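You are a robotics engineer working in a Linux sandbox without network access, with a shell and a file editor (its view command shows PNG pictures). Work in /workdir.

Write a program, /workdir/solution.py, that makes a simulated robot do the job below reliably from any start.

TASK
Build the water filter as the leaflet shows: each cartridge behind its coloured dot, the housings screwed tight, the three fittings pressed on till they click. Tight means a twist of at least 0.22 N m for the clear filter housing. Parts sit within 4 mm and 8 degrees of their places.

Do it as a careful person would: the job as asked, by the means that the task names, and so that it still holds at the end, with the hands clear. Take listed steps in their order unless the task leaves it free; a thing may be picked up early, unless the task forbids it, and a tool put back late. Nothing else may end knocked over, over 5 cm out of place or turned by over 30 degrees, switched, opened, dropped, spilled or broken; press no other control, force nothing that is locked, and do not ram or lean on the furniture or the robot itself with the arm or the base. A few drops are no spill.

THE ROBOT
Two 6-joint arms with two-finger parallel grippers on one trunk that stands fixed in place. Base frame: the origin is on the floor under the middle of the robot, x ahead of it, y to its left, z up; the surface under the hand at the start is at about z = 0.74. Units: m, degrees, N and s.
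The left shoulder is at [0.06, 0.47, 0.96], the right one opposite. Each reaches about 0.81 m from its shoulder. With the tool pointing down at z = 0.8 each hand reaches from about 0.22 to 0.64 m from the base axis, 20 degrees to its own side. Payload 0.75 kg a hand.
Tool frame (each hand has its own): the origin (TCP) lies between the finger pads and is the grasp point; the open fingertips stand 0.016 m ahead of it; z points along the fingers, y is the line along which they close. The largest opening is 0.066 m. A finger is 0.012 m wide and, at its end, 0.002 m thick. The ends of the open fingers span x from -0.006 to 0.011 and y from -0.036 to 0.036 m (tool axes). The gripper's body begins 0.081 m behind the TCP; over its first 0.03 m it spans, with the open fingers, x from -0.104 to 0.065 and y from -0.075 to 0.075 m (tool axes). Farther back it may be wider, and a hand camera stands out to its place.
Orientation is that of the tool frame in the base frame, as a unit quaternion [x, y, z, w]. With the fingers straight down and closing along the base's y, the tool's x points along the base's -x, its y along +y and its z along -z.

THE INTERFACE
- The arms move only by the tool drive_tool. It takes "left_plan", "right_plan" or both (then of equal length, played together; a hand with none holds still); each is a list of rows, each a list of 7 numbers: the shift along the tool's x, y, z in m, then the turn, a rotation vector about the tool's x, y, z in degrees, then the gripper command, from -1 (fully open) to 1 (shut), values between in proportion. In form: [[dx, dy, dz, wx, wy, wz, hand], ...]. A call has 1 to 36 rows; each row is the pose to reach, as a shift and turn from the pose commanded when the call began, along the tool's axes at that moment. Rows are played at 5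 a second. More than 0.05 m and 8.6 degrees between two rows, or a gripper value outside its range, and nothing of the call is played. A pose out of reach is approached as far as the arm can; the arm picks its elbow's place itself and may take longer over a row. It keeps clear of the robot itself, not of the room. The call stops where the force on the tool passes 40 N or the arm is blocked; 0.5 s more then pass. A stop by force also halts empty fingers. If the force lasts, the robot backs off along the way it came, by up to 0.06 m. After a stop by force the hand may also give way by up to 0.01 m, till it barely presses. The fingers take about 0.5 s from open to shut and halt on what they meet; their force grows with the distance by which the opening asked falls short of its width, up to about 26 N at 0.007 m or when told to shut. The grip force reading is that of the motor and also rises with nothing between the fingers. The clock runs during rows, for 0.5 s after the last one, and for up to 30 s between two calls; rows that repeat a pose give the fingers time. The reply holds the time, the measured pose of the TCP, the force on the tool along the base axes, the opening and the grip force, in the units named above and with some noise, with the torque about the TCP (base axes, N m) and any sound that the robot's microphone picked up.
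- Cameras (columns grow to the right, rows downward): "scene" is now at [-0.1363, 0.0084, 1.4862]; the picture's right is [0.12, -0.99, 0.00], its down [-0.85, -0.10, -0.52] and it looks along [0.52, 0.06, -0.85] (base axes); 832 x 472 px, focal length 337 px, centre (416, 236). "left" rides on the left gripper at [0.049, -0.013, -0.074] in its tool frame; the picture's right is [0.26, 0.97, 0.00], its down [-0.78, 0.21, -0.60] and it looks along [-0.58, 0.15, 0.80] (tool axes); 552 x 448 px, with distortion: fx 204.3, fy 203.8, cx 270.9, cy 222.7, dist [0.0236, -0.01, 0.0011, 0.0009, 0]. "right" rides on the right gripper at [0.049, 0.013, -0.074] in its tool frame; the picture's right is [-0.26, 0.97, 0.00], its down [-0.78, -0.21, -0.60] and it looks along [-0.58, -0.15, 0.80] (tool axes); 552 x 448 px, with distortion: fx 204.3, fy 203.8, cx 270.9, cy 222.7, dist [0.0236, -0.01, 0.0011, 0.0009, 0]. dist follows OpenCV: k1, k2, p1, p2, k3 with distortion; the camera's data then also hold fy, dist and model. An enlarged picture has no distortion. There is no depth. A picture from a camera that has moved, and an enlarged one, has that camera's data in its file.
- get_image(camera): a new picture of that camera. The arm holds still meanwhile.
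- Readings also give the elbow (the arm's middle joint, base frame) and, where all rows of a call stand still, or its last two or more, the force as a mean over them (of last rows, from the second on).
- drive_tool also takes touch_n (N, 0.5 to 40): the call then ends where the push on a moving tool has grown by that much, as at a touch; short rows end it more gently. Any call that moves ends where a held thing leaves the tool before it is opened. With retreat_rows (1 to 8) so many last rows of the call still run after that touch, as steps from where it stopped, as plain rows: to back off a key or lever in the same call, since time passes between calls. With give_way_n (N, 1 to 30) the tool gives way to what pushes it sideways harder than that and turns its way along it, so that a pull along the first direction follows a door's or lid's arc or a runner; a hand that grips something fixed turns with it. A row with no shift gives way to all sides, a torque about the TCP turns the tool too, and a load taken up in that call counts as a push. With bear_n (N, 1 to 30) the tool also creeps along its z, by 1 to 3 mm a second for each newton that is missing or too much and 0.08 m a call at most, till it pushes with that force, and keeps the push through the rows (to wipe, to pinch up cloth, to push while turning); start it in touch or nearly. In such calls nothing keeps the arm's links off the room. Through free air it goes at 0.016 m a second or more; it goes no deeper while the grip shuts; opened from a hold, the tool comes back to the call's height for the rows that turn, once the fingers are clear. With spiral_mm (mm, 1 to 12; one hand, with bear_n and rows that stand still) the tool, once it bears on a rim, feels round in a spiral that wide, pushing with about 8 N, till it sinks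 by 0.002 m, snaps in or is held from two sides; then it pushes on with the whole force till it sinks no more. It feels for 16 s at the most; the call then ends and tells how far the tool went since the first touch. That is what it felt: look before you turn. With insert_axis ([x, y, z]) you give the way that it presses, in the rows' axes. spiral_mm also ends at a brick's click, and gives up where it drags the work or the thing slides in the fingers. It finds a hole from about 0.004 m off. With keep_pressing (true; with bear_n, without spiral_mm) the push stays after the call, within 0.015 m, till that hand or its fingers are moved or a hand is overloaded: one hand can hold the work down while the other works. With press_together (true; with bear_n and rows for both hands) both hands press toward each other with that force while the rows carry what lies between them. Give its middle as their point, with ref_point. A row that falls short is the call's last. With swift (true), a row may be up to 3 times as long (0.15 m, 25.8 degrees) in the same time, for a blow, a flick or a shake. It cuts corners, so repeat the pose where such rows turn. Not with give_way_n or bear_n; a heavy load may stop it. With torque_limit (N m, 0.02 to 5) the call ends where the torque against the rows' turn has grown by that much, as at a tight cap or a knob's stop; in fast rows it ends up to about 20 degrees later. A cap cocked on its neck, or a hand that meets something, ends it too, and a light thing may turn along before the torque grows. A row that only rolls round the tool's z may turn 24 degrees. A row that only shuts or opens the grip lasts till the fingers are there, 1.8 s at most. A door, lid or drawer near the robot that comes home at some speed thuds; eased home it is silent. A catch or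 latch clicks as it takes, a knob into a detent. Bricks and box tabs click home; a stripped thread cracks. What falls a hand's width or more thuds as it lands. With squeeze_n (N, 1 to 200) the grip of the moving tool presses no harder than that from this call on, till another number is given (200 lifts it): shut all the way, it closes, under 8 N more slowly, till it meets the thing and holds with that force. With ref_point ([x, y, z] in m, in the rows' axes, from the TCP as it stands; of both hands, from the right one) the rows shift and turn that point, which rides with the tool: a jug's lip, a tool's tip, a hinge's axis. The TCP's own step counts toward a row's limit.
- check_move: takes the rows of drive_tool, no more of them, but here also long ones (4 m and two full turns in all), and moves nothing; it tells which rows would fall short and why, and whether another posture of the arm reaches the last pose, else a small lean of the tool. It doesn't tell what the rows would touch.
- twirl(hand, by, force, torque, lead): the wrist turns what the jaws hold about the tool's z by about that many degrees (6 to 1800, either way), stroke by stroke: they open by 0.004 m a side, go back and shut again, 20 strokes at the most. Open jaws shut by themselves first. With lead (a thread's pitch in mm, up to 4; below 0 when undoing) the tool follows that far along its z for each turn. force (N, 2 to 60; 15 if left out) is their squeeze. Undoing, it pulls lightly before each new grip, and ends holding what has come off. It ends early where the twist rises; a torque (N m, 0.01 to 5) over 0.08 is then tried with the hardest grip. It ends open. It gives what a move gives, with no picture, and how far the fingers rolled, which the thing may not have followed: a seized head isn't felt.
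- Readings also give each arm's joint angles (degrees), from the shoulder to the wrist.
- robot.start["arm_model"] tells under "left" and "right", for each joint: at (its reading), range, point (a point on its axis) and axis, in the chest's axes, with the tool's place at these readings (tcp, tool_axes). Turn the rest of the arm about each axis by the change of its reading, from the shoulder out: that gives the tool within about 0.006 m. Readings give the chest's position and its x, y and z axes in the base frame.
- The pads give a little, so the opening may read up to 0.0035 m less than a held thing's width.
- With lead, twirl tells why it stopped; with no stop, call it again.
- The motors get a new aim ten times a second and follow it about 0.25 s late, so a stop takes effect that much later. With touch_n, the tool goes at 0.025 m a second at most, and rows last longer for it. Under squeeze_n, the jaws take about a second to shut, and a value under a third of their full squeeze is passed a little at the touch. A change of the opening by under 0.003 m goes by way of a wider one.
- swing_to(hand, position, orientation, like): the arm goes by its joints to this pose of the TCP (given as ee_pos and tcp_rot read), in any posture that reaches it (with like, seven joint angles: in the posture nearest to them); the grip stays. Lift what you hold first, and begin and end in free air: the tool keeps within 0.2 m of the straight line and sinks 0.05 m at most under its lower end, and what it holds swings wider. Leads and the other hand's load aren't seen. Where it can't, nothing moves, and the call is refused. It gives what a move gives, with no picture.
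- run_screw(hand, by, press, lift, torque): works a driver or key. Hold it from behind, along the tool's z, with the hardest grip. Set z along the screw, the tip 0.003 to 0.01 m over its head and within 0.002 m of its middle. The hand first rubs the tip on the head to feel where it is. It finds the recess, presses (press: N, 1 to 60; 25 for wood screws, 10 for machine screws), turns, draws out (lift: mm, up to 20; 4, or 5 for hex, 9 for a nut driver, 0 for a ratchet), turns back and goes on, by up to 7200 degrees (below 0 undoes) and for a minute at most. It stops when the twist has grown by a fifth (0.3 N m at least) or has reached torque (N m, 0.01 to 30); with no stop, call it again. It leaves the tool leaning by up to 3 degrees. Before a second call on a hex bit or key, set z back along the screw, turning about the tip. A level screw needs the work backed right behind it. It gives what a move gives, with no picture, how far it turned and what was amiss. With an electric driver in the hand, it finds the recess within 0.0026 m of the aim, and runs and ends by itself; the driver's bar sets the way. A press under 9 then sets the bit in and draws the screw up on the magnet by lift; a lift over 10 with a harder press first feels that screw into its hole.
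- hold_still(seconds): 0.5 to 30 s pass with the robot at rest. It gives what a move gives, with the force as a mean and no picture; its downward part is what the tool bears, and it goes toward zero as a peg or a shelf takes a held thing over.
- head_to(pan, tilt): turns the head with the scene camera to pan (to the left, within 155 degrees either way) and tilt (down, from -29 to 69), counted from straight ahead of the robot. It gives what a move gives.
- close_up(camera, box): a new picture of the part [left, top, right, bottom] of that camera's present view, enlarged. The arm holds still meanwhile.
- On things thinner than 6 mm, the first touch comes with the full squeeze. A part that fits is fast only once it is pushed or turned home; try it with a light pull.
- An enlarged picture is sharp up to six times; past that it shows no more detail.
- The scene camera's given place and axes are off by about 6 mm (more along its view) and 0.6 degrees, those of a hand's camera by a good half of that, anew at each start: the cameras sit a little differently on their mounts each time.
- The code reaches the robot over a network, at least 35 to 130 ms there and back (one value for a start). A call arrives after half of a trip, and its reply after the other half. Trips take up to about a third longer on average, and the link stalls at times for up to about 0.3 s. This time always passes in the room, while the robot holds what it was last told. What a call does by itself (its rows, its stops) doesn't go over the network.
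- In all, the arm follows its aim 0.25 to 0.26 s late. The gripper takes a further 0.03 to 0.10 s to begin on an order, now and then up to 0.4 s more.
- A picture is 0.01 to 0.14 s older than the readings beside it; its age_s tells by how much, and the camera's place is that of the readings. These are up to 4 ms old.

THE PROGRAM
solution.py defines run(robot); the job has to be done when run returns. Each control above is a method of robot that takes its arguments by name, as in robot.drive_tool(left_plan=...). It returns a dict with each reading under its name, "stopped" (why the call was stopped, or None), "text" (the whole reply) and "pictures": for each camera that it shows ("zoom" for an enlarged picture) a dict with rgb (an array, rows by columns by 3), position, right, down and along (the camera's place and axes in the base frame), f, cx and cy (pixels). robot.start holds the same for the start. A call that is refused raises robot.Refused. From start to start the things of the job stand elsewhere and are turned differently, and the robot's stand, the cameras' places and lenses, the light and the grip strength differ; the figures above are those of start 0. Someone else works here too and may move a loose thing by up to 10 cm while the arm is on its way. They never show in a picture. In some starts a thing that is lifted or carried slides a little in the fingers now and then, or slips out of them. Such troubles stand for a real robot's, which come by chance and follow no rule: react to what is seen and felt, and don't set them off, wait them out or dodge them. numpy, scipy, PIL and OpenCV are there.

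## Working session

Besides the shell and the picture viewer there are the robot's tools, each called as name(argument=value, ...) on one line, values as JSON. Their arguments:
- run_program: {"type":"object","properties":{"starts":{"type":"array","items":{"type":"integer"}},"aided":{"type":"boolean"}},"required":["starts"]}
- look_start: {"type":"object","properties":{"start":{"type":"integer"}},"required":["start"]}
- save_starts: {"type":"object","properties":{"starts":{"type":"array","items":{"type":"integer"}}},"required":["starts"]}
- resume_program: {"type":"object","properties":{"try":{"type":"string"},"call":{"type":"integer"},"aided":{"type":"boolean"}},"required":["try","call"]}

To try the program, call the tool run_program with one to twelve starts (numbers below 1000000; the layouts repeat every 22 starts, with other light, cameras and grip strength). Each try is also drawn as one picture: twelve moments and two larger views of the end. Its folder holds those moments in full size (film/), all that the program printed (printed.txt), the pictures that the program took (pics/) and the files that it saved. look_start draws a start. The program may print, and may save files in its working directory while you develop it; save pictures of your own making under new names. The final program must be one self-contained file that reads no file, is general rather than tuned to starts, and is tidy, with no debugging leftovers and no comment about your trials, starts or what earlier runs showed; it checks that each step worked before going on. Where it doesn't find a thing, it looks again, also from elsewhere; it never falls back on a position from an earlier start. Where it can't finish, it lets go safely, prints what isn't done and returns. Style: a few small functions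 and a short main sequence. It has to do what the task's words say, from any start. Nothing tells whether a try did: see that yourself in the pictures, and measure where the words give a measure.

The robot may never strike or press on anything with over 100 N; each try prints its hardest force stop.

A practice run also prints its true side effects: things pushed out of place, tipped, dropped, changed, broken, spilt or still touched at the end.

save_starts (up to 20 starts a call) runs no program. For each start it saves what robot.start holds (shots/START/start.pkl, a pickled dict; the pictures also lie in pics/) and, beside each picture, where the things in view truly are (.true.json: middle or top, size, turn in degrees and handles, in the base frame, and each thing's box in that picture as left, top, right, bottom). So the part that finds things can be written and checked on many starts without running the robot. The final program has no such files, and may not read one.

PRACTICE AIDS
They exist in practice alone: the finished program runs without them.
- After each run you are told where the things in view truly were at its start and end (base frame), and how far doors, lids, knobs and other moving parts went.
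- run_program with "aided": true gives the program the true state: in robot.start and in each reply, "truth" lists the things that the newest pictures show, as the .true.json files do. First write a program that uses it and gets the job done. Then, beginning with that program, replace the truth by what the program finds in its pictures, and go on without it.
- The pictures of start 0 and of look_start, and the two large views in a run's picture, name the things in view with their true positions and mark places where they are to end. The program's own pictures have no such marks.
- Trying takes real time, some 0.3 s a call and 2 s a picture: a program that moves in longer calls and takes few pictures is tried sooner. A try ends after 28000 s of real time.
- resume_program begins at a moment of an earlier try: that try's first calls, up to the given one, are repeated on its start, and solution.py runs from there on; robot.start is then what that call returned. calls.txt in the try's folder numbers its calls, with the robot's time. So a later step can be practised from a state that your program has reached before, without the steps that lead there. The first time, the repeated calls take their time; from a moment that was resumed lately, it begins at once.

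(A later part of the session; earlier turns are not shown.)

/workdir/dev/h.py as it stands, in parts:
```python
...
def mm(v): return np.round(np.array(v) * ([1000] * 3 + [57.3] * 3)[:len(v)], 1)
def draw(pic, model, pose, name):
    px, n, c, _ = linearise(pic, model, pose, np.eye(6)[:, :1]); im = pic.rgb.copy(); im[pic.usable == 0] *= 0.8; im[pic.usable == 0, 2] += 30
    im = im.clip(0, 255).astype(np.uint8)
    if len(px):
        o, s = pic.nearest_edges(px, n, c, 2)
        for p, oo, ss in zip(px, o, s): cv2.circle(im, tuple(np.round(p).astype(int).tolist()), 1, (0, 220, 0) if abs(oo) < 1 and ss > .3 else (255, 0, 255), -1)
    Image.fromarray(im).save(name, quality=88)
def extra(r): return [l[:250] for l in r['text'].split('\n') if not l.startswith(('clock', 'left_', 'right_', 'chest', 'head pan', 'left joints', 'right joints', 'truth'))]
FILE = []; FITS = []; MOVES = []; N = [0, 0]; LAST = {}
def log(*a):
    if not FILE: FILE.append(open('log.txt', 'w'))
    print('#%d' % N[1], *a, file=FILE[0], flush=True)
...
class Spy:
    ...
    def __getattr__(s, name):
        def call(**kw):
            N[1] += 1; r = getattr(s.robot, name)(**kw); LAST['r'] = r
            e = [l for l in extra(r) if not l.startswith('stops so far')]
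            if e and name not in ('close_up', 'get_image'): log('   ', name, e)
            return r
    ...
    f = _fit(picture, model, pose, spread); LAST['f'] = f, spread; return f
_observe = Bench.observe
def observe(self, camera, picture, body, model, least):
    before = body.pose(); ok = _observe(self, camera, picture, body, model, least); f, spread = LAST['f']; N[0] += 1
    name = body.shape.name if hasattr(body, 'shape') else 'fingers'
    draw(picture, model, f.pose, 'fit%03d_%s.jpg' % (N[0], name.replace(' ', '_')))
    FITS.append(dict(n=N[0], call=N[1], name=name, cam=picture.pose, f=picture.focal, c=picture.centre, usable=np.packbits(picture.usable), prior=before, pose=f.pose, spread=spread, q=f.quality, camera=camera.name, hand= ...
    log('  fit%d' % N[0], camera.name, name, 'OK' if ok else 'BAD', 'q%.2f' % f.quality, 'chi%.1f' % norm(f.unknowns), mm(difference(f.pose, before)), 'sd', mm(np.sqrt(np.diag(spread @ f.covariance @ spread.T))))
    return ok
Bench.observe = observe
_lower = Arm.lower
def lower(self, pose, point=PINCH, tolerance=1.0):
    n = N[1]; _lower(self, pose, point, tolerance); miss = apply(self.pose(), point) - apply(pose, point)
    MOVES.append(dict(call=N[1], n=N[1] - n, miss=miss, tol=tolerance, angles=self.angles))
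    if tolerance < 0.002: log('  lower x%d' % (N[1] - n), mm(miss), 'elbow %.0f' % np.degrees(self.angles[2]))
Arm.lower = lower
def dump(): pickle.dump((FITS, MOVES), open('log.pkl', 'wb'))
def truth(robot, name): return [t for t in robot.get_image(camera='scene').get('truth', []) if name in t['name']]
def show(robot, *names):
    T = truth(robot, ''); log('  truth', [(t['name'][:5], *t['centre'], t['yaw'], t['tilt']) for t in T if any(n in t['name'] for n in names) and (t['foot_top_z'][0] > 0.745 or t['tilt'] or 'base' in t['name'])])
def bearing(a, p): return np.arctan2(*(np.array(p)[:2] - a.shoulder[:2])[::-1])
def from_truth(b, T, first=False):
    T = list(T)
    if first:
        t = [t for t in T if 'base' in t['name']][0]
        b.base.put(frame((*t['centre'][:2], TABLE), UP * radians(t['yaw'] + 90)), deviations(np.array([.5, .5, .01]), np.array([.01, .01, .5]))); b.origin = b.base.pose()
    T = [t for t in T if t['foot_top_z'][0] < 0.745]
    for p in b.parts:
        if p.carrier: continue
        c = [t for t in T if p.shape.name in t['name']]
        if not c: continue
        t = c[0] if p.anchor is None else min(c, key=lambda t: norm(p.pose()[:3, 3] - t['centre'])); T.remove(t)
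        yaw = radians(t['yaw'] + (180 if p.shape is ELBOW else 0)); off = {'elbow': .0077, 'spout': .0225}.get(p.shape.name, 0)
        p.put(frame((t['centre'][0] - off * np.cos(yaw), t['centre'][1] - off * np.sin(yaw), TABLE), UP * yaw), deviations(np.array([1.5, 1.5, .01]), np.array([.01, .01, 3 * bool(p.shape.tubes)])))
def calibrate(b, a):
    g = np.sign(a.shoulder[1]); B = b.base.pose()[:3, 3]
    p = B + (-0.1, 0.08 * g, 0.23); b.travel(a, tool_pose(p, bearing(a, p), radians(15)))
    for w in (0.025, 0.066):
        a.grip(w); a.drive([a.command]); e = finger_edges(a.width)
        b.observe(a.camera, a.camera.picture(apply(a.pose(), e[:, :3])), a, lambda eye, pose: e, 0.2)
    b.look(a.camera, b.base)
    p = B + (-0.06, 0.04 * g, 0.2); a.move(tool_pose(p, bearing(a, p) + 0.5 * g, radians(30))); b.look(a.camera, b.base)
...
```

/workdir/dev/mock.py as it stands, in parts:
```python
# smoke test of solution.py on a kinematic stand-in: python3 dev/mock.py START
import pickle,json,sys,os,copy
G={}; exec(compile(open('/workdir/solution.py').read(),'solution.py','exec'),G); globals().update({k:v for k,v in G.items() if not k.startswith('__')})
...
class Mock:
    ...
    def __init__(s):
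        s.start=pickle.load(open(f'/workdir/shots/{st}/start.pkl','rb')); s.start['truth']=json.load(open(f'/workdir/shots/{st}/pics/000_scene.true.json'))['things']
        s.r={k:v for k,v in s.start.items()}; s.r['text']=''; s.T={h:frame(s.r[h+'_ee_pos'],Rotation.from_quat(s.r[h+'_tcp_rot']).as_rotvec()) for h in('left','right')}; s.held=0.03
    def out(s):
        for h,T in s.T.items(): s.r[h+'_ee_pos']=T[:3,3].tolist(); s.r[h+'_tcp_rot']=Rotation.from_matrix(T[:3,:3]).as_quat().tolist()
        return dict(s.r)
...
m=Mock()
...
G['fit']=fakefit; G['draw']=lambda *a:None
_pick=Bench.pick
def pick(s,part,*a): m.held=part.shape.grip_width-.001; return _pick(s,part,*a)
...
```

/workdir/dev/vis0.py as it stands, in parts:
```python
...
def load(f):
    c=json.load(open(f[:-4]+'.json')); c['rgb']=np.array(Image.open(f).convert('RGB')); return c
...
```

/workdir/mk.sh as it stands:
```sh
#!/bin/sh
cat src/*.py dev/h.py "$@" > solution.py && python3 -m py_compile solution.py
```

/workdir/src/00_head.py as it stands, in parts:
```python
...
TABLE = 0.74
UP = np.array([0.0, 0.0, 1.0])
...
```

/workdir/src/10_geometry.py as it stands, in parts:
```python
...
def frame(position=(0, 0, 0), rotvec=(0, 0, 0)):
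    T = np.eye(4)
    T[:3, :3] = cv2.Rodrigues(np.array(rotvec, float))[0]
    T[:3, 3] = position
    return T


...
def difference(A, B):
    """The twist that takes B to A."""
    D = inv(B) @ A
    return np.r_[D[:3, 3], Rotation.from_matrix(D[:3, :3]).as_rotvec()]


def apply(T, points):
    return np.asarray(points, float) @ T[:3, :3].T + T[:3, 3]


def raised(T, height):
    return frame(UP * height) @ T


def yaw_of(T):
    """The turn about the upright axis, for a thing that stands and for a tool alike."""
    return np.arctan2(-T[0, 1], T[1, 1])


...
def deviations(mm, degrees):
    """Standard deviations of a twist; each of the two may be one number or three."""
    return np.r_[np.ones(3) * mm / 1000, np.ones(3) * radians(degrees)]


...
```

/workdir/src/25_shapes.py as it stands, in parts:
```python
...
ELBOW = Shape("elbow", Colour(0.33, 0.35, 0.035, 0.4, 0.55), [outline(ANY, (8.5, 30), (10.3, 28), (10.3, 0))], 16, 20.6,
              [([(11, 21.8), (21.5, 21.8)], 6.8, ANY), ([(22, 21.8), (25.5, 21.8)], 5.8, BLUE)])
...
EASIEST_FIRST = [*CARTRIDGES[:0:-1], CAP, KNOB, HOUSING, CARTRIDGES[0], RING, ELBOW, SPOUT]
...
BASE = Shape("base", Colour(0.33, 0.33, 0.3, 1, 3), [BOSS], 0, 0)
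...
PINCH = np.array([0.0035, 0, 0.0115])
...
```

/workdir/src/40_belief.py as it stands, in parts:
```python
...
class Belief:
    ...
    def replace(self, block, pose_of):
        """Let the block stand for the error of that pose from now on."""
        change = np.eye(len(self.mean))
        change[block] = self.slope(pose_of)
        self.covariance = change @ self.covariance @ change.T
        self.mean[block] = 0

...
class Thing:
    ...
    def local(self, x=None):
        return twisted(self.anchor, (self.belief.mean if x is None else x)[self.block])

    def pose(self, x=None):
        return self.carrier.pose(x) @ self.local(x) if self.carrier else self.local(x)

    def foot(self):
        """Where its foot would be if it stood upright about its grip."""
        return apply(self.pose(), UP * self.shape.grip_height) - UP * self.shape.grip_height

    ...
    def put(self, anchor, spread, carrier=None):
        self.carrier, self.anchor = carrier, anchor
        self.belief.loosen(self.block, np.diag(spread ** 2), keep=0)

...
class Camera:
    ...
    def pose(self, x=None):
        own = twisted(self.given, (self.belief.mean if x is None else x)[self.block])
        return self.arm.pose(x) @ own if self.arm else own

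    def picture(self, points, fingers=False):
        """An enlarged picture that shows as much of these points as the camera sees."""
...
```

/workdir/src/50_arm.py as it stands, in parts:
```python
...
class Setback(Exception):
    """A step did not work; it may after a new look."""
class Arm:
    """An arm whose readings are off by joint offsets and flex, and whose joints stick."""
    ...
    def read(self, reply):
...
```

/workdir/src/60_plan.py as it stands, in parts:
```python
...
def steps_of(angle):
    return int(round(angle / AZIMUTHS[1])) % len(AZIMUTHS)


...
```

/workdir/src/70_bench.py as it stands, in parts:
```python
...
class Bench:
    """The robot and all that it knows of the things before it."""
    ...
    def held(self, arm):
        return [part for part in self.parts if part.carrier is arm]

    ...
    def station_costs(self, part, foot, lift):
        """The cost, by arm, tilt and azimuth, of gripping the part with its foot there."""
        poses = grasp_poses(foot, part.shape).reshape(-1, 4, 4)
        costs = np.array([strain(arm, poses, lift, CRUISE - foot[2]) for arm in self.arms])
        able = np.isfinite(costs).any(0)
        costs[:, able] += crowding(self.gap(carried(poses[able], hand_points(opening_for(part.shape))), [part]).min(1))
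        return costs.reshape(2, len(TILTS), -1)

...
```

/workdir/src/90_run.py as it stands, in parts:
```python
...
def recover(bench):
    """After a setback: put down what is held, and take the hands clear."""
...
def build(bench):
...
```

```bash
cd /workdir && cp dev/h.py dev/h_old.py && python3 - <<'E'
s=open('dev/h_old.py').read()
a=s.index("_observe = Bench.observe"); 
head=s[:a]
head=head.replace("FILE = [];","import traceback, base64, zlib\nFILE = [];").replace("N = [0, 0]","N = [0, 0, 0]")
head=head.replace("N[1] += 1; r = getattr(s.robot, name)(**kw); LAST['r'] = r","N[1] += 1; r = getattr(s.robot, name)(**kw); LAST['r'] = r\n            if kw.get('camera') == 'scene' and 'truth' in r: LAST['truth'] = r['truth']")
head=head.replace("log('   ', name, e)","log('   ', name, [l.replace('; the commanded pose is now the measured one', ' C=M').replace('approached as far as the arm can', '').replace('it sank and bears again, or is held from two sides', 'sank')[:150] for l in e])")
rest='''_observe = Bench.observe
def observe(self, camera, picture, body, model):
    before = body.pose(); ok = _observe(self, camera, picture, body, model); f, spread = LAST['f']; N[0] += 1
    name = body.shape.name if hasattr(body, 'shape') else 'fingers'
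    draw(picture, model, f.pose, 'fit%03d_%s.jpg' % (N[0], name.replace(' ', '_')))
    FITS.append(dict(n=N[0], call=N[1], name=name, cam=picture.pose, f=picture.focal, c=picture.centre, usable=np.packbits(picture.usable), prior=before, pose=f.pose, spread=spread, q=f.quality, count=f.count, camera=camera.name, hand=camera.arm.pose() if camera.arm else None))
    log('  fit%d' % N[0], camera.name, name, 'OK' if ok else 'BAD', 'q%.2f' % f.quality, 'n%d' % f.count, 'chi%.1f' % norm(f.unknowns), mm(difference(f.pose, before)))
    return ok
Bench.observe = observe
_lower = Arm.lower
def lower(self, pose, point=PINCH, tolerance=1.0):
    n = N[1]; _lower(self, pose, point, tolerance); miss = apply(self.pose(), point) - apply(pose, point)
    MOVES.append(dict(call=N[1], n=N[1] - n, miss=miss, tol=tolerance, angles=self.angles))
    if tolerance < 0.0015 or N[1] - n > 6: log('  lower x%d' % (N[1] - n), mm(miss), np.degrees(self.angles).round())
Arm.lower = lower
def dump(): pickle.dump((FITS, MOVES), open('log.pkl', 'wb'))
def truth_text(T, names, every=False): return [(t['name'][:5], *t['centre'], t['yaw'], t['tilt']) for t in T if any(n in t['name'] for n in names) and (every or t['foot_top_z'][0] > 0.745 or t['tilt'] or 'base' in t['name'])]
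def show(robot, *names):
    if 'truth' in LAST: log('  truth', truth_text(robot.get_image(camera='scene')['truth'], names))
def hook(name, before=None, after=None, owner=None):
    old = getattr(owner, name) if owner else globals()[name]
    def new(*a, **k):
        if before: before(*a)
        r = old(*a, **k)
        if after: after(r, *a)
        return r
    setattr(owner, name, new) if owner else globals().__setitem__(name, new)
def print(*a, **k):
    import builtins; builtins.print(*a, **k)
    if 'file' not in k: log('PRINT', *a)
def logged(name):
    old = globals()[name]
    def new(*a):
        t = time.time(); r = old(*a); LAST[name] = r, time.time() - t; return r
    globals()[name] = new
_cheapest = cheapest
def plan_after(r, b, parts, seat):
    g, part, goal = r; c = b.station_costs(part, part.foot(), 0.05)[b.arms.index(g.arm), steps_of(g.tilt * 2), steps_of(g.azimuth)]
    log('PLAN', seat.shape.name, 'direct' if goal is seat else 'RELAY %s' % mm(goal.at), g.arm.side, np.degrees(g[1:]).round(), mm(part.foot()), 'pick cost %.1f' % c)
hook('plan', after=plan_after)
hook('pick', after=lambda r, b, p, g: log('in hand', mm(apply(p.local(), (0, 0, p.shape.grip_height))), g.arm.width))
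def bear_before(a, force, *r):
    for p in LAST['b'].held(a): log('  bear', force, 'foot in base', mm(apply(inv(LAST['b'].base.pose()), p.pose()[:3, 3])))
def bear_after(r, a, force, *x):
    for p in LAST['b'].held(a): log('  sunk', mm(apply(inv(LAST['b'].base.pose()), p.pose()[:3, 3])), a.force, a.width)
hook('bear', bear_before, bear_after, Arm)
hook('put', before=lambda p, anchor, spread, carrier=None: carrier and log('  sits', mm(difference(p.local(), anchor))), owner=Thing)
hook('forget', before=lambda p: log('FORGET', p.shape.name, mm(p.pose()[:3, 3])), owner=Thing)
hook('judge', after=lambda r, pic, sh, pose, bl: (r[0] < 0.32 or pic.focal > 1100) and log('  judge', sh.name, '%.2f' % r[0], mm(r[1][:2, 3]), '%.0f' % np.degrees(yaw_of(r[1])), 'f%d' % pic.focal))
hook('plan_strokes', after=lambda r, b, h: log('STROKES', r[0].side, np.degrees(r[1]).round(), np.degrees(r[2][[0, -1]]).round()))
def stroke_after(r, a, axis, angle):
    LAST['turn'] = LAST.get('turn', 0) + np.degrees(r[0]); T = truth_text(a.robot.get_image(camera='scene')['truth'], ['housing', 'base']) if 'truth' in LAST and WATCH else ''
    log('  stroke %.0f sum %.0f' % (np.degrees(r[0]), LAST['turn']), bool(r[1]), T and [t[1:] for t in T if t[0] == 'water' or norm(np.array(t[1:3]) - axis[:2]) < .03])
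hook('stroke', after=stroke_after)
hook('cartridge_order', before=lambda b: log('DOTS', *b.dots))
WATCH = False; STATE = None; DONE = []
def save_state(b):
    things = [b.base] + b.parts; owners = things + b.arms
    start = dict(b.start0, pictures={k: dict(v, rgb=np.zeros(v['rgb'].shape, np.uint8)) for k, v in b.start0['pictures'].items()}, truth=None)
    s = dict(start=start, mean=b.belief.mean, cov=b.belief.covariance, done=list(DONE), origin=b.origin, dots=b.dots, call=N[1],
             things=[(t.anchor, owners.index(t.carrier) if t.carrier else None, t.seated) for t in things], arms=[(a.lead, a.opening, a.command) for a in b.arms],
             cams=[(c.given, c.white, dict(c.lens, rgb=np.zeros(c.lens['rgb'].shape, np.uint8))) for c in [b.head] + [a.camera for a in b.arms]])
    open('state%02d_call%d.txt' % (len(DONE), N[1]), 'w').write('STATE = %r\\n' % base64.b64encode(zlib.compress(pickle.dumps(s))))
def restore(robot):
    s = pickle.loads(zlib.decompress(base64.b64decode(STATE))); now = robot.start; robot.start = s['start']; b = Bench(robot); things = [b.base] + b.parts; owners = things + b.arms
    for a, v in zip(b.arms, s['arms']): a.read(now); a.lead, a.opening, a.command = v
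    b.belief.mean, b.belief.covariance, b.origin, b.dots = s['mean'], s['cov'], s['origin'], s['dots']
    for t, (anchor, k, seated) in zip(things, s['things']): t.anchor, t.carrier, t.seated = anchor, None if k is None else owners[k], seated
    for c, v in zip([b.head] + [a.camera for a in b.arms], s['cams']): c.given, c.white, c.lens = v
    LAST['skip'] = s['done']; N[1] = s['call']; return b
def step(name):
    old = globals()[name]
    def new(b, what):
        if len(DONE) < len(LAST.get('skip', [])): DONE.append(LAST['skip'][len(DONE)]); return DONE[-1] is not None and b.parts[DONE[-1]]
        if len(DONE) >= STOP: raise Setback('dev stop')
        save_state(b); LAST['turn'] = 0; log('STEP', len(DONE), name, what.shape.name, 'real %.0f s' % (time.time() - LAST['t0'])); r = old(b, what); DONE.append(r and b.parts.index(r)); dump(); show(b.robot, what.shape.name, 'base'); return r
    globals()[name] = new
STOP = 99; step('install'); step('screw')
def init_after(r, b, robot): LAST['b'] = b; b.start0 = robot.start
hook('__init__', after=init_after, owner=Bench)
_run = run
def run(robot):
    LAST['t0'] = time.time()
    try:
        if STATE:
            b = restore(Spy(robot))
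            try: build(b)
            except Setback as e: print('Not done:', e)
            recover(b)
        else: _run(Spy(robot))
    except Exception: log(traceback.format_exc()); raise
    finally: dump(); log('END real %.0f s' % (time.time() - LAST['t0']))
'''
open('dev/h.py','w').write(head+rest)

s=open('dev/mock.py').read()
s=s[:s.index("_pick=Bench.pick")]
s=s.replace("s.start['truth']=json","s.things=json")
s+='''
_pick=pick
def pick(b,part,g): m.held=part.shape.grip_width-.001; return _pick(b,part,g)
G['pick']=pick
def truth_parts(T):
    for t in T:
        for sh in EASIEST_FIRST+[BASE]:
            if sh.name in t['name']:
                yaw=radians(t['yaw']+{ELBOW:180,BASE:90}.get(sh,0)); off={'elbow':.0077,'spout':.0225}.get(sh.name,0)
                yield sh,frame((t['centre'][0]-off*np.cos(yaw),t['centre'][1]-off*np.sin(yaw),TABLE),UP*yaw)
import glob
f=glob.glob(f'/workdir/runs/018_start{st+22}/truth.pkl'); TP=list(truth_parts(pickle.load(open(f[0],'rb')) if f else m.things))
def fb(b):
    for sh,T in TP:
        t=b.base if sh is BASE else [p for p in b.parts if p.shape is sh and p.anchor is None][0]; t.put(T,deviations(1,1))
    b.origin=b.base.pose(); b.dots=np.eye(3)*9
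G['find_base']=fb; G['survey']=lambda *a:None; G['read_base']=lambda *a:None
_bear=Arm.bear
def bear(a,force,**k):
    _bear(a,force,**k); m.T[a.side]=raised(m.T[a.side],-0.004-(G['LAST']['entry'] if k else 0)); a.read(m.out()); a.command=a.reading; return True
Arm.bear=bear
_insert=insert
def insert(b,p,seat,yaw): G['LAST']['entry']=seat.entry; return _insert(b,p,seat,yaw)
G['insert']=insert
G['stroke']=lambda arm,axis,angle:(0.1,True)
if len(sys.argv)>2: Bench.look=lambda *a:True; G['save_state']=lambda b:None
run(m)
'''
open('dev/mock.py','w').write(s)
E
echo "" > dev/none.py; ./mk.sh dev/none.py && time python3 dev/mock.py 7 && grep -E "PLAN|STROKES|PRINT" /tmp/mock/log.txt
```

```text
The water filter is built.
#36 PLAN ring direct left [ 25. 190. 120.] [247. 127. 740.] pick cost 2.2
#64 PLAN ring direct left [  0. 340. 290.] [266. 267. 740.] pick cost 2.9
#92 PLAN ring direct left [ 40. 320. 340.] [358. 241. 740.] pick cost 2.8
#120 PLAN black cartridge direct left [ 20.  30. 280.] [374. 171. 740.] pick cost 0.5
#147 PLAN white cartridge direct left [  5. 320. 350.] [443. 187. 740.] pick cost 0.2
#174 PLAN green cartridge direct left [ 40.  60. 240.] [434. 280. 740.] pick cost 0.7
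#203 PLAN end piece direct left [ 25. 200. 110.] [251.  47. 740.] pick cost 1.6
#233 PLAN end piece direct left [ 25. 300.  20.] [342. -19. 740.] pick cost 2.8
#263 PLAN end piece direct left [ 45. 210. 100.] [234.  -4. 740.] pick cost 3.2
#293 PLAN housing direct right [ 30. 350.  60.] [308. -89. 740.] pick cost 0.5
#319 STROKES right 30.0 [100.   0.]
#334 PLAN housing direct right [ 40. 110. 300.] [ 450. -297.  740.] pick cost 0.7
#362 STROKES left 15.0 [340. 240.]
#377 PLAN housing direct right [15. 30. 20.] [ 476. -197.  740.] pick cost 0.3
#403 STROKES right 10.0 [120.  20.]
#418 PLAN elbow RELAY [ 452.8 -281.   740. ] right [  0.  30. 320.] [ 374.3 -295.7  740. ] pick cost 0.4
#439 PLAN elbow direct right [ 40. 300. 102.] [ 452.8 -281.   740. ] pick cost 0.8
#468 PLAN knob direct right [ 40. 160. 190.] [ 313. -282.  740.] pick cost 1.4
#495 PLAN spout direct right [ 10. 350.   6.] [ 262.  -200.6  740. ] pick cost 1.7
#519 PRINT The water filter is built.
real	1m38.604s
user	1m38.454s
sys	0m1.802s
```

```bash
cd /workdir && echo "WATCH = True" > dev/watch.py && ./mk.sh dev/watch.py
```

```text
(no output)
```

run_program(starts=[7], aided=true)

```text
start 7: the program crashed; ended at 264 s after 190 calls; force stops 4, the hardest at 51 N; side effects: wf seal0 is still touched; picture: runs/020_start7/film.png
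truly, at the start (base frame, m): water filter base middle [0.448, -0.006, 0.767], turned -89.0 degrees; orange sealing ring middle [0.359, 0.241, 0.743], turned -2.0 degrees; white cartridge middle [0.443, 0.187, 0.79], turned -123.0 degrees; blue end piece middle [0.234, -0.005, 0.746], turned -7.0 degrees; orange sealing ring middle [0.267, 0.266, 0.743], turned 5.0 degrees; black cartridge middle [0.374, 0.171, 0.79], turned 74.0 degrees; blue end piece middle [0.251, 0.047, 0.746], turned 82.0 degrees; orange sealing ring middle [0.247, 0.126, 0.743], turned 80.0 degrees; green cartridge middle [0.434, 0.28, 0.79], turned 124.0 degrees; blue end piece middle [0.342, -0.019, 0.746], turned 84.0 degrees; clear filter housing middle [0.476, -0.197, 0.802], turned 89.0 degrees; clear filter housing middle [0.45, -0.297, 0.802], turned 78.0 degrees; clear filter housing middle [0.308, -0.089, 0.802], turned 106.0 degrees; grey inlet elbow middle [0.381, -0.292, 0.755], turned -151.0 degrees; red flow knob middle [0.313, -0.283, 0.75], turned -115.0 degrees; swan neck spout middle [0.26, -0.223, 0.81], turned -95.0 degrees
truly, at the end (base frame, m): water filter base middle [0.447, -0.006, 0.767], turned -89.0 degrees; orange sealing ring middle [0.368, 0.237, 0.743], turned -5.0 degrees; white cartridge middle [0.443, 0.187, 0.79], turned -123.0 degrees; blue end piece middle [0.234, -0.005, 0.746], turned -7.0 degrees; orange sealing ring middle [0.467, 0.077, 0.771], turned -16.0 degrees; black cartridge middle [0.374, 0.171, 0.79], turned 74.0 degrees; blue end piece middle [0.251, 0.047, 0.746], turned 82.0 degrees; orange sealing ring middle [0.469, -0.006, 0.771], turned -157.0 degrees; green cartridge middle [0.434, 0.28, 0.79], turned 124.0 degrees; blue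 end piece middle [0.342, -0.019, 0.746], turned 84.0 degrees; clear filter housing middle [0.476, -0.197, 0.802], turned 89.0 degrees; clear filter housing middle [0.45, -0.297, 0.802], turned 78.0 degrees; clear filter housing middle [0.308, -0.089, 0.802], turned 106.0 degrees; grey inlet elbow middle [0.381, -0.292, 0.755], turned -151.0 degrees; red flow knob middle [0.313, -0.283, 0.75], turned -115.0 degrees; swan neck spout middle [0.26, -0.223, 0.81], turned -95.0 degrees
setback: the ring is not where it was
setback: it found no way there; nothing moved
Not done: it found no way there; nothing moved
Traceback (most recent call last):
  File "solution.py", line 1339, in run
    else: _run(Spy(robot))
          ~~~~^^^^^^^^^^^^
  File "solution.py", line 1215, in run
    recover(bench)
    ~~~~~~~^^^^^^^
  File "solution.py", line 1168, in recover
    set_down(bench, part, frame(spot, UP * yaw_of(part.pose())))
    ~~~~~~~~^^^^^^^^^^^^^^^^^^^^^^^^^^^^^^^^^^^^^^^^^^^^^^^^^^^^
  File "solution.py", line 1087, in set_down
    bench.travel(arm, raised(pose, 0.03) @ inv(part.local()))
    ~~~~~~~~~~~~^^^^^^^^^^^^^^^^^^^^^^^^^^^^^^^^^^^^^^^^^^^^^
  File "solution.py", line 850, in travel
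    arm.swing(angles)
    ~~~~~~~~~^^^^^^^^
  File "solution.py", line 658, in swing
    self.read(self.robot.swing_to(hand=self.side, position=pose[:3, 3].tolist(), like=like.tolist(),
              ~~~~~~~~~~~~~~~~~~~^^^^^^^^^^^^^^^^^^^^^^^^^^^^^^^^^^^^^^^^^^^^^^^^^^^^^^^^^^^^^^^^^^^
  File "solution.py", line 1241, in call
    N[1] += 1; r = getattr(s.robot, name)(**kw); LAST['r'] = r
                   ~~~~~~~~~~~~~~~~~~~~~~^^^^^^
Refused: it found no way there; nothing moved
```

```bash
cd /workdir && grep -vE "fit[0-9]+ .* OK" runs/020_start7/log.txt | cut -c1-200 | grep -v "^ \|^Trace" | awk '/judge/{printf "%s | ", substr($0, index($0,"judge")+6); next} {print}' | cut -c1-1500
```

```text
green cartridge 0.36 [438.1 271.9] 0 f1947 | black cartridge 0.38 [377.8 164. ] -0 f1936 | end piece 0.49 [344.1 -26.9] 0 f1936 | end piece 0.58 [236.6 -11.3] 0 f1947 | end piece 0.49 [253.6  40.7] -0 f1960 | knob 0.33 [ 313.6 -290.5] -0 f1960 | housing 0.32 [310.5 -96.8] -0 f1960 | housing 0.35 [ 451.2 -305.5] -0 f1960 | housing 0.27 [ 478. -205.] -0 f1960 | white cartridge 0.45 [446.5 178.9] -0 f1947 | ring 0.39 [250.  120.3] -0 f1960 | ring 0.37 [270.4 260.3] -0 f1936 | ring 0.36 [362.2 233.8] 0 f1960 | elbow 0.07 [696.  235.6] -172 f1960 | elbow 0.18 [ 395.  -448.6] 65 f1936 | elbow 0.19 [ 401.1 -387. ] -105 f1947 | spout 0.33 [ 263.  -207.7] -96 f1960 | #62 STEP 0 install ring real 103 s
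end piece 0.29 [249.   44.7] 0 f761 | elbow 0.22 [ 393.5 -399.2] -100 f1947 | elbow 0.20 [ 395.2 -381.9] -100 f1947 | elbow 0.22 [ 470.1 -446.1] 80 f1960 | #66 PLAN ring direct left [ 25. 190. 120.] [250.  120.3 740. ] pick cost 2.0
#76   lower x4 [ 0.5 -0.9  1. ] [-51.  47.  91. -26.  57. 138.]
#80 in hand [ 2.9  0.4 15.6] 0.0567
#95   lower x7 [ 1.8 -0.2  2.7] [-50.  60.  54.   4.  39.  -1.]
#95   bear 3 foot in base [23.8 -0.2 49.7]
#96     drive_tool ['the left tool went since the first touch: [-0.002, 0.001, -0.0101]', 'stopped in row 6 (left hand): sank C=M']
#96   sunk [21.8  0.5 30.6] [-1.2  1.9  1.8] 0.0567
#100   sits [ 0.8 -0.   0.2 -0.3  1.4 -0. ]
#101   truth [('water', 0.448, -0.006, 0.767, -89.0, 0), ('orang', 0.469, -0.006, 0.771, -158.0, 0)]
#101 STEP 1 install ring real 214 s
elbow 0.19 [ 472.4 -448. ] 85 f1947 | elbow 0.16 [ 397.9 -376.9] -104 f1936 | elbow 0.21 [ 468.4 -378.9] -81 f1936 | #108 PLAN ring direct left [  0. 330. 330.] [270.4 260.3 740. ] pick cost 2.1
#119   lower x5 [-0.   0.7  0.1] [-45.  29. 123.  -0.  27. -13.]
#123 in hand [ 3.9 -0.  13.4] 0.0557
#134   lower x3 [ 0.6  0.1 -0.9] [-44.  66.  39.   1.  74.  16.]
#134   bear 3 foot in base [22.6 83.1 46.1]
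#135     drive_tool ['the left tool went since the first touch: [-0.0025, 0.0013, -0.0006]']
#135   sunk [20.4 83.9 26.7] [ 8.5 -4.3  4. ] 0.0559
#139   sits [-0.4 -0.3  0.1  0.2  1.6  0. ]
#140   truth [('water', 0.447, -0.006, 0.767, -89.0, 0), ('orang', 0.467, 0.077, 0.771, -16.0, 0), ('orang', 0.469, -0.006, 0.771, -157.0, 0)]
#140 STEP 2 install ring real 332 s
spout 0.32 [ 258.8 -203.7] -97 f761 | elbow 0.19 [ 470.4 -445.7] 75 f1936 | elbow 0.21 [ 397.8 -383.3] -105 f1947 | elbow 0.23 [ 396.  -400.6] -100 f1936 | #147 PLAN ring direct left [ 40. 320. 340.] [362.2 233.8 740. ] pick cost 2.7
#150     drive_tool ["left hand out of reach, : row 6 (row 6: the arm can't take that pose from this posture; short by 0.004 m and 0.0 degrees)"]
#151   fit28 left ring BAD q0.22 n145 chi1.0 [-3.3  4.3 -0.2 -0.   0.1  0.1]
#151 FORGET ring [362.2 233.8 740. ]
#151 PRINT setback: the ring is not where it was
spout 0.32 [ 258.8 -203.7] -97 f761 | ring 0.35 [357.3 237.6] -0 f1960 | elbow 0.17 [ 470.4 -445.6] 75 f1936 | elbow 0.22 [ 397.8 -383.3] -105 f1947 | elbow 0.21 [ 395.9 -400.5] -99 f1936 | #161 PLAN ring direct left [ 40. 320. 340.] [357.3 237.6 740. ] pick cost 2.7
#164     drive_tool ["left hand out of reach, : row 6 (row 6: the arm can't take that pose from this posture; short by 0.004 m and 0.0 degrees)"]
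#166     drive_tool ["left hand out of reach, : row 1 (row 1: the arm can't take that pose from this posture; short by 0.007 m and 0.0 degrees)"]
#167     drive_tool ["left hand out of reach, : row 1 (row 1: the arm can't take that pose from this posture; short by 0.008 m and 0.0 degrees)"]
#168     drive_tool ["left hand out of reach, : row 1 (row 1: the arm can't take that pose from this posture; short by 0.009 m and 0.0 degrees)"]
#169     drive_tool ["left hand out of reach, : row 1 (row 1: the arm can't take that pose from this posture; short by 0.008 m and 0.0 degrees)"]
#170     drive_tool ["left hand out of reach, : row 1 (row 1: the arm can't take that pose from this posture; short by 0.01 m and 0.0 degrees)"]
#171     drive_tool ["left hand out of reach, : row 1 (row 1: the arm can't take that pose from this posture; short by 0.01 m and 0.0 degrees)"]
#172     drive_tool ["left hand out of reach, : row 1 (row 1: the arm can't take that pose from this posture; short by 0.01 m and 0.0 degrees)"]
#172   lower x7 [ -3.1  -5.6 107.3] [-38.   9. 131. -69.   0.  72.]
#174     drive_tool ["left hand out of reach, : row 1 (row 1: the arm can't take that pose from this posture; short by 0.01 m and 0.0 degrees)"]
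#175     drive_tool ["left hand out of reach, : row 1 (row 1: the arm can't take that pose from this posture; short by 0.01 m and 0.0 degrees)"]
#180   lower x7 [-0.7  2.6  3.8] [-36.  34. 133.   5. -29.   0.]
#184     drive_tool ['stopped in row 3 (left hand): the force on the tool passed its limit at 43 N (the readings are from after the stop) C=M']
#184 in hand [ 5.2 -0.  16.5] 0.056
#185     drive_tool ['stopped in row 2 (left hand): the force on the tool passed its limit at 51 N (the readings are from after the stop) C=M']
#186 PRINT setback: it found no way there; nothing moved
#187     drive_tool ['stopped in row 2 (left hand): the force on the tool passed its limit at 40 N (the readings are from after the stop) C=M']
#188 PRINT Not done: it found no way there; nothing moved
#189     drive_tool ['stopped in row 2 (left hand): the force on the tool passed its limit at 45 N (the readings are from after the stop) C=M']
#190 Traceback (most recent call last):
Refused: it found no way there; nothing moved

#190 END real 422 s
```

```bash
cd /workdir; ls; wc -l src/*.py; cat mk.sh
```

```text
__pycache__
dev
mk.sh
pics
runs
shots
solution.py
src
start0
   22 src/00_head.py
   70 src/10_geometry.py
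   73 src/20_edges.py
   78 src/25_shapes.py
  140 src/30_picture.py
   53 src/35_detect.py
  106 src/40_belief.py
  125 src/50_arm.py
   95 src/60_plan.py
   96 src/70_bench.py
  113 src/75_survey.py
  184 src/80_handle.py
   60 src/90_run.py
 1215 total
#!/bin/sh
cat src/*.py dev/h.py "$@" > solution.py && python3 -m py_compile solution.py
```

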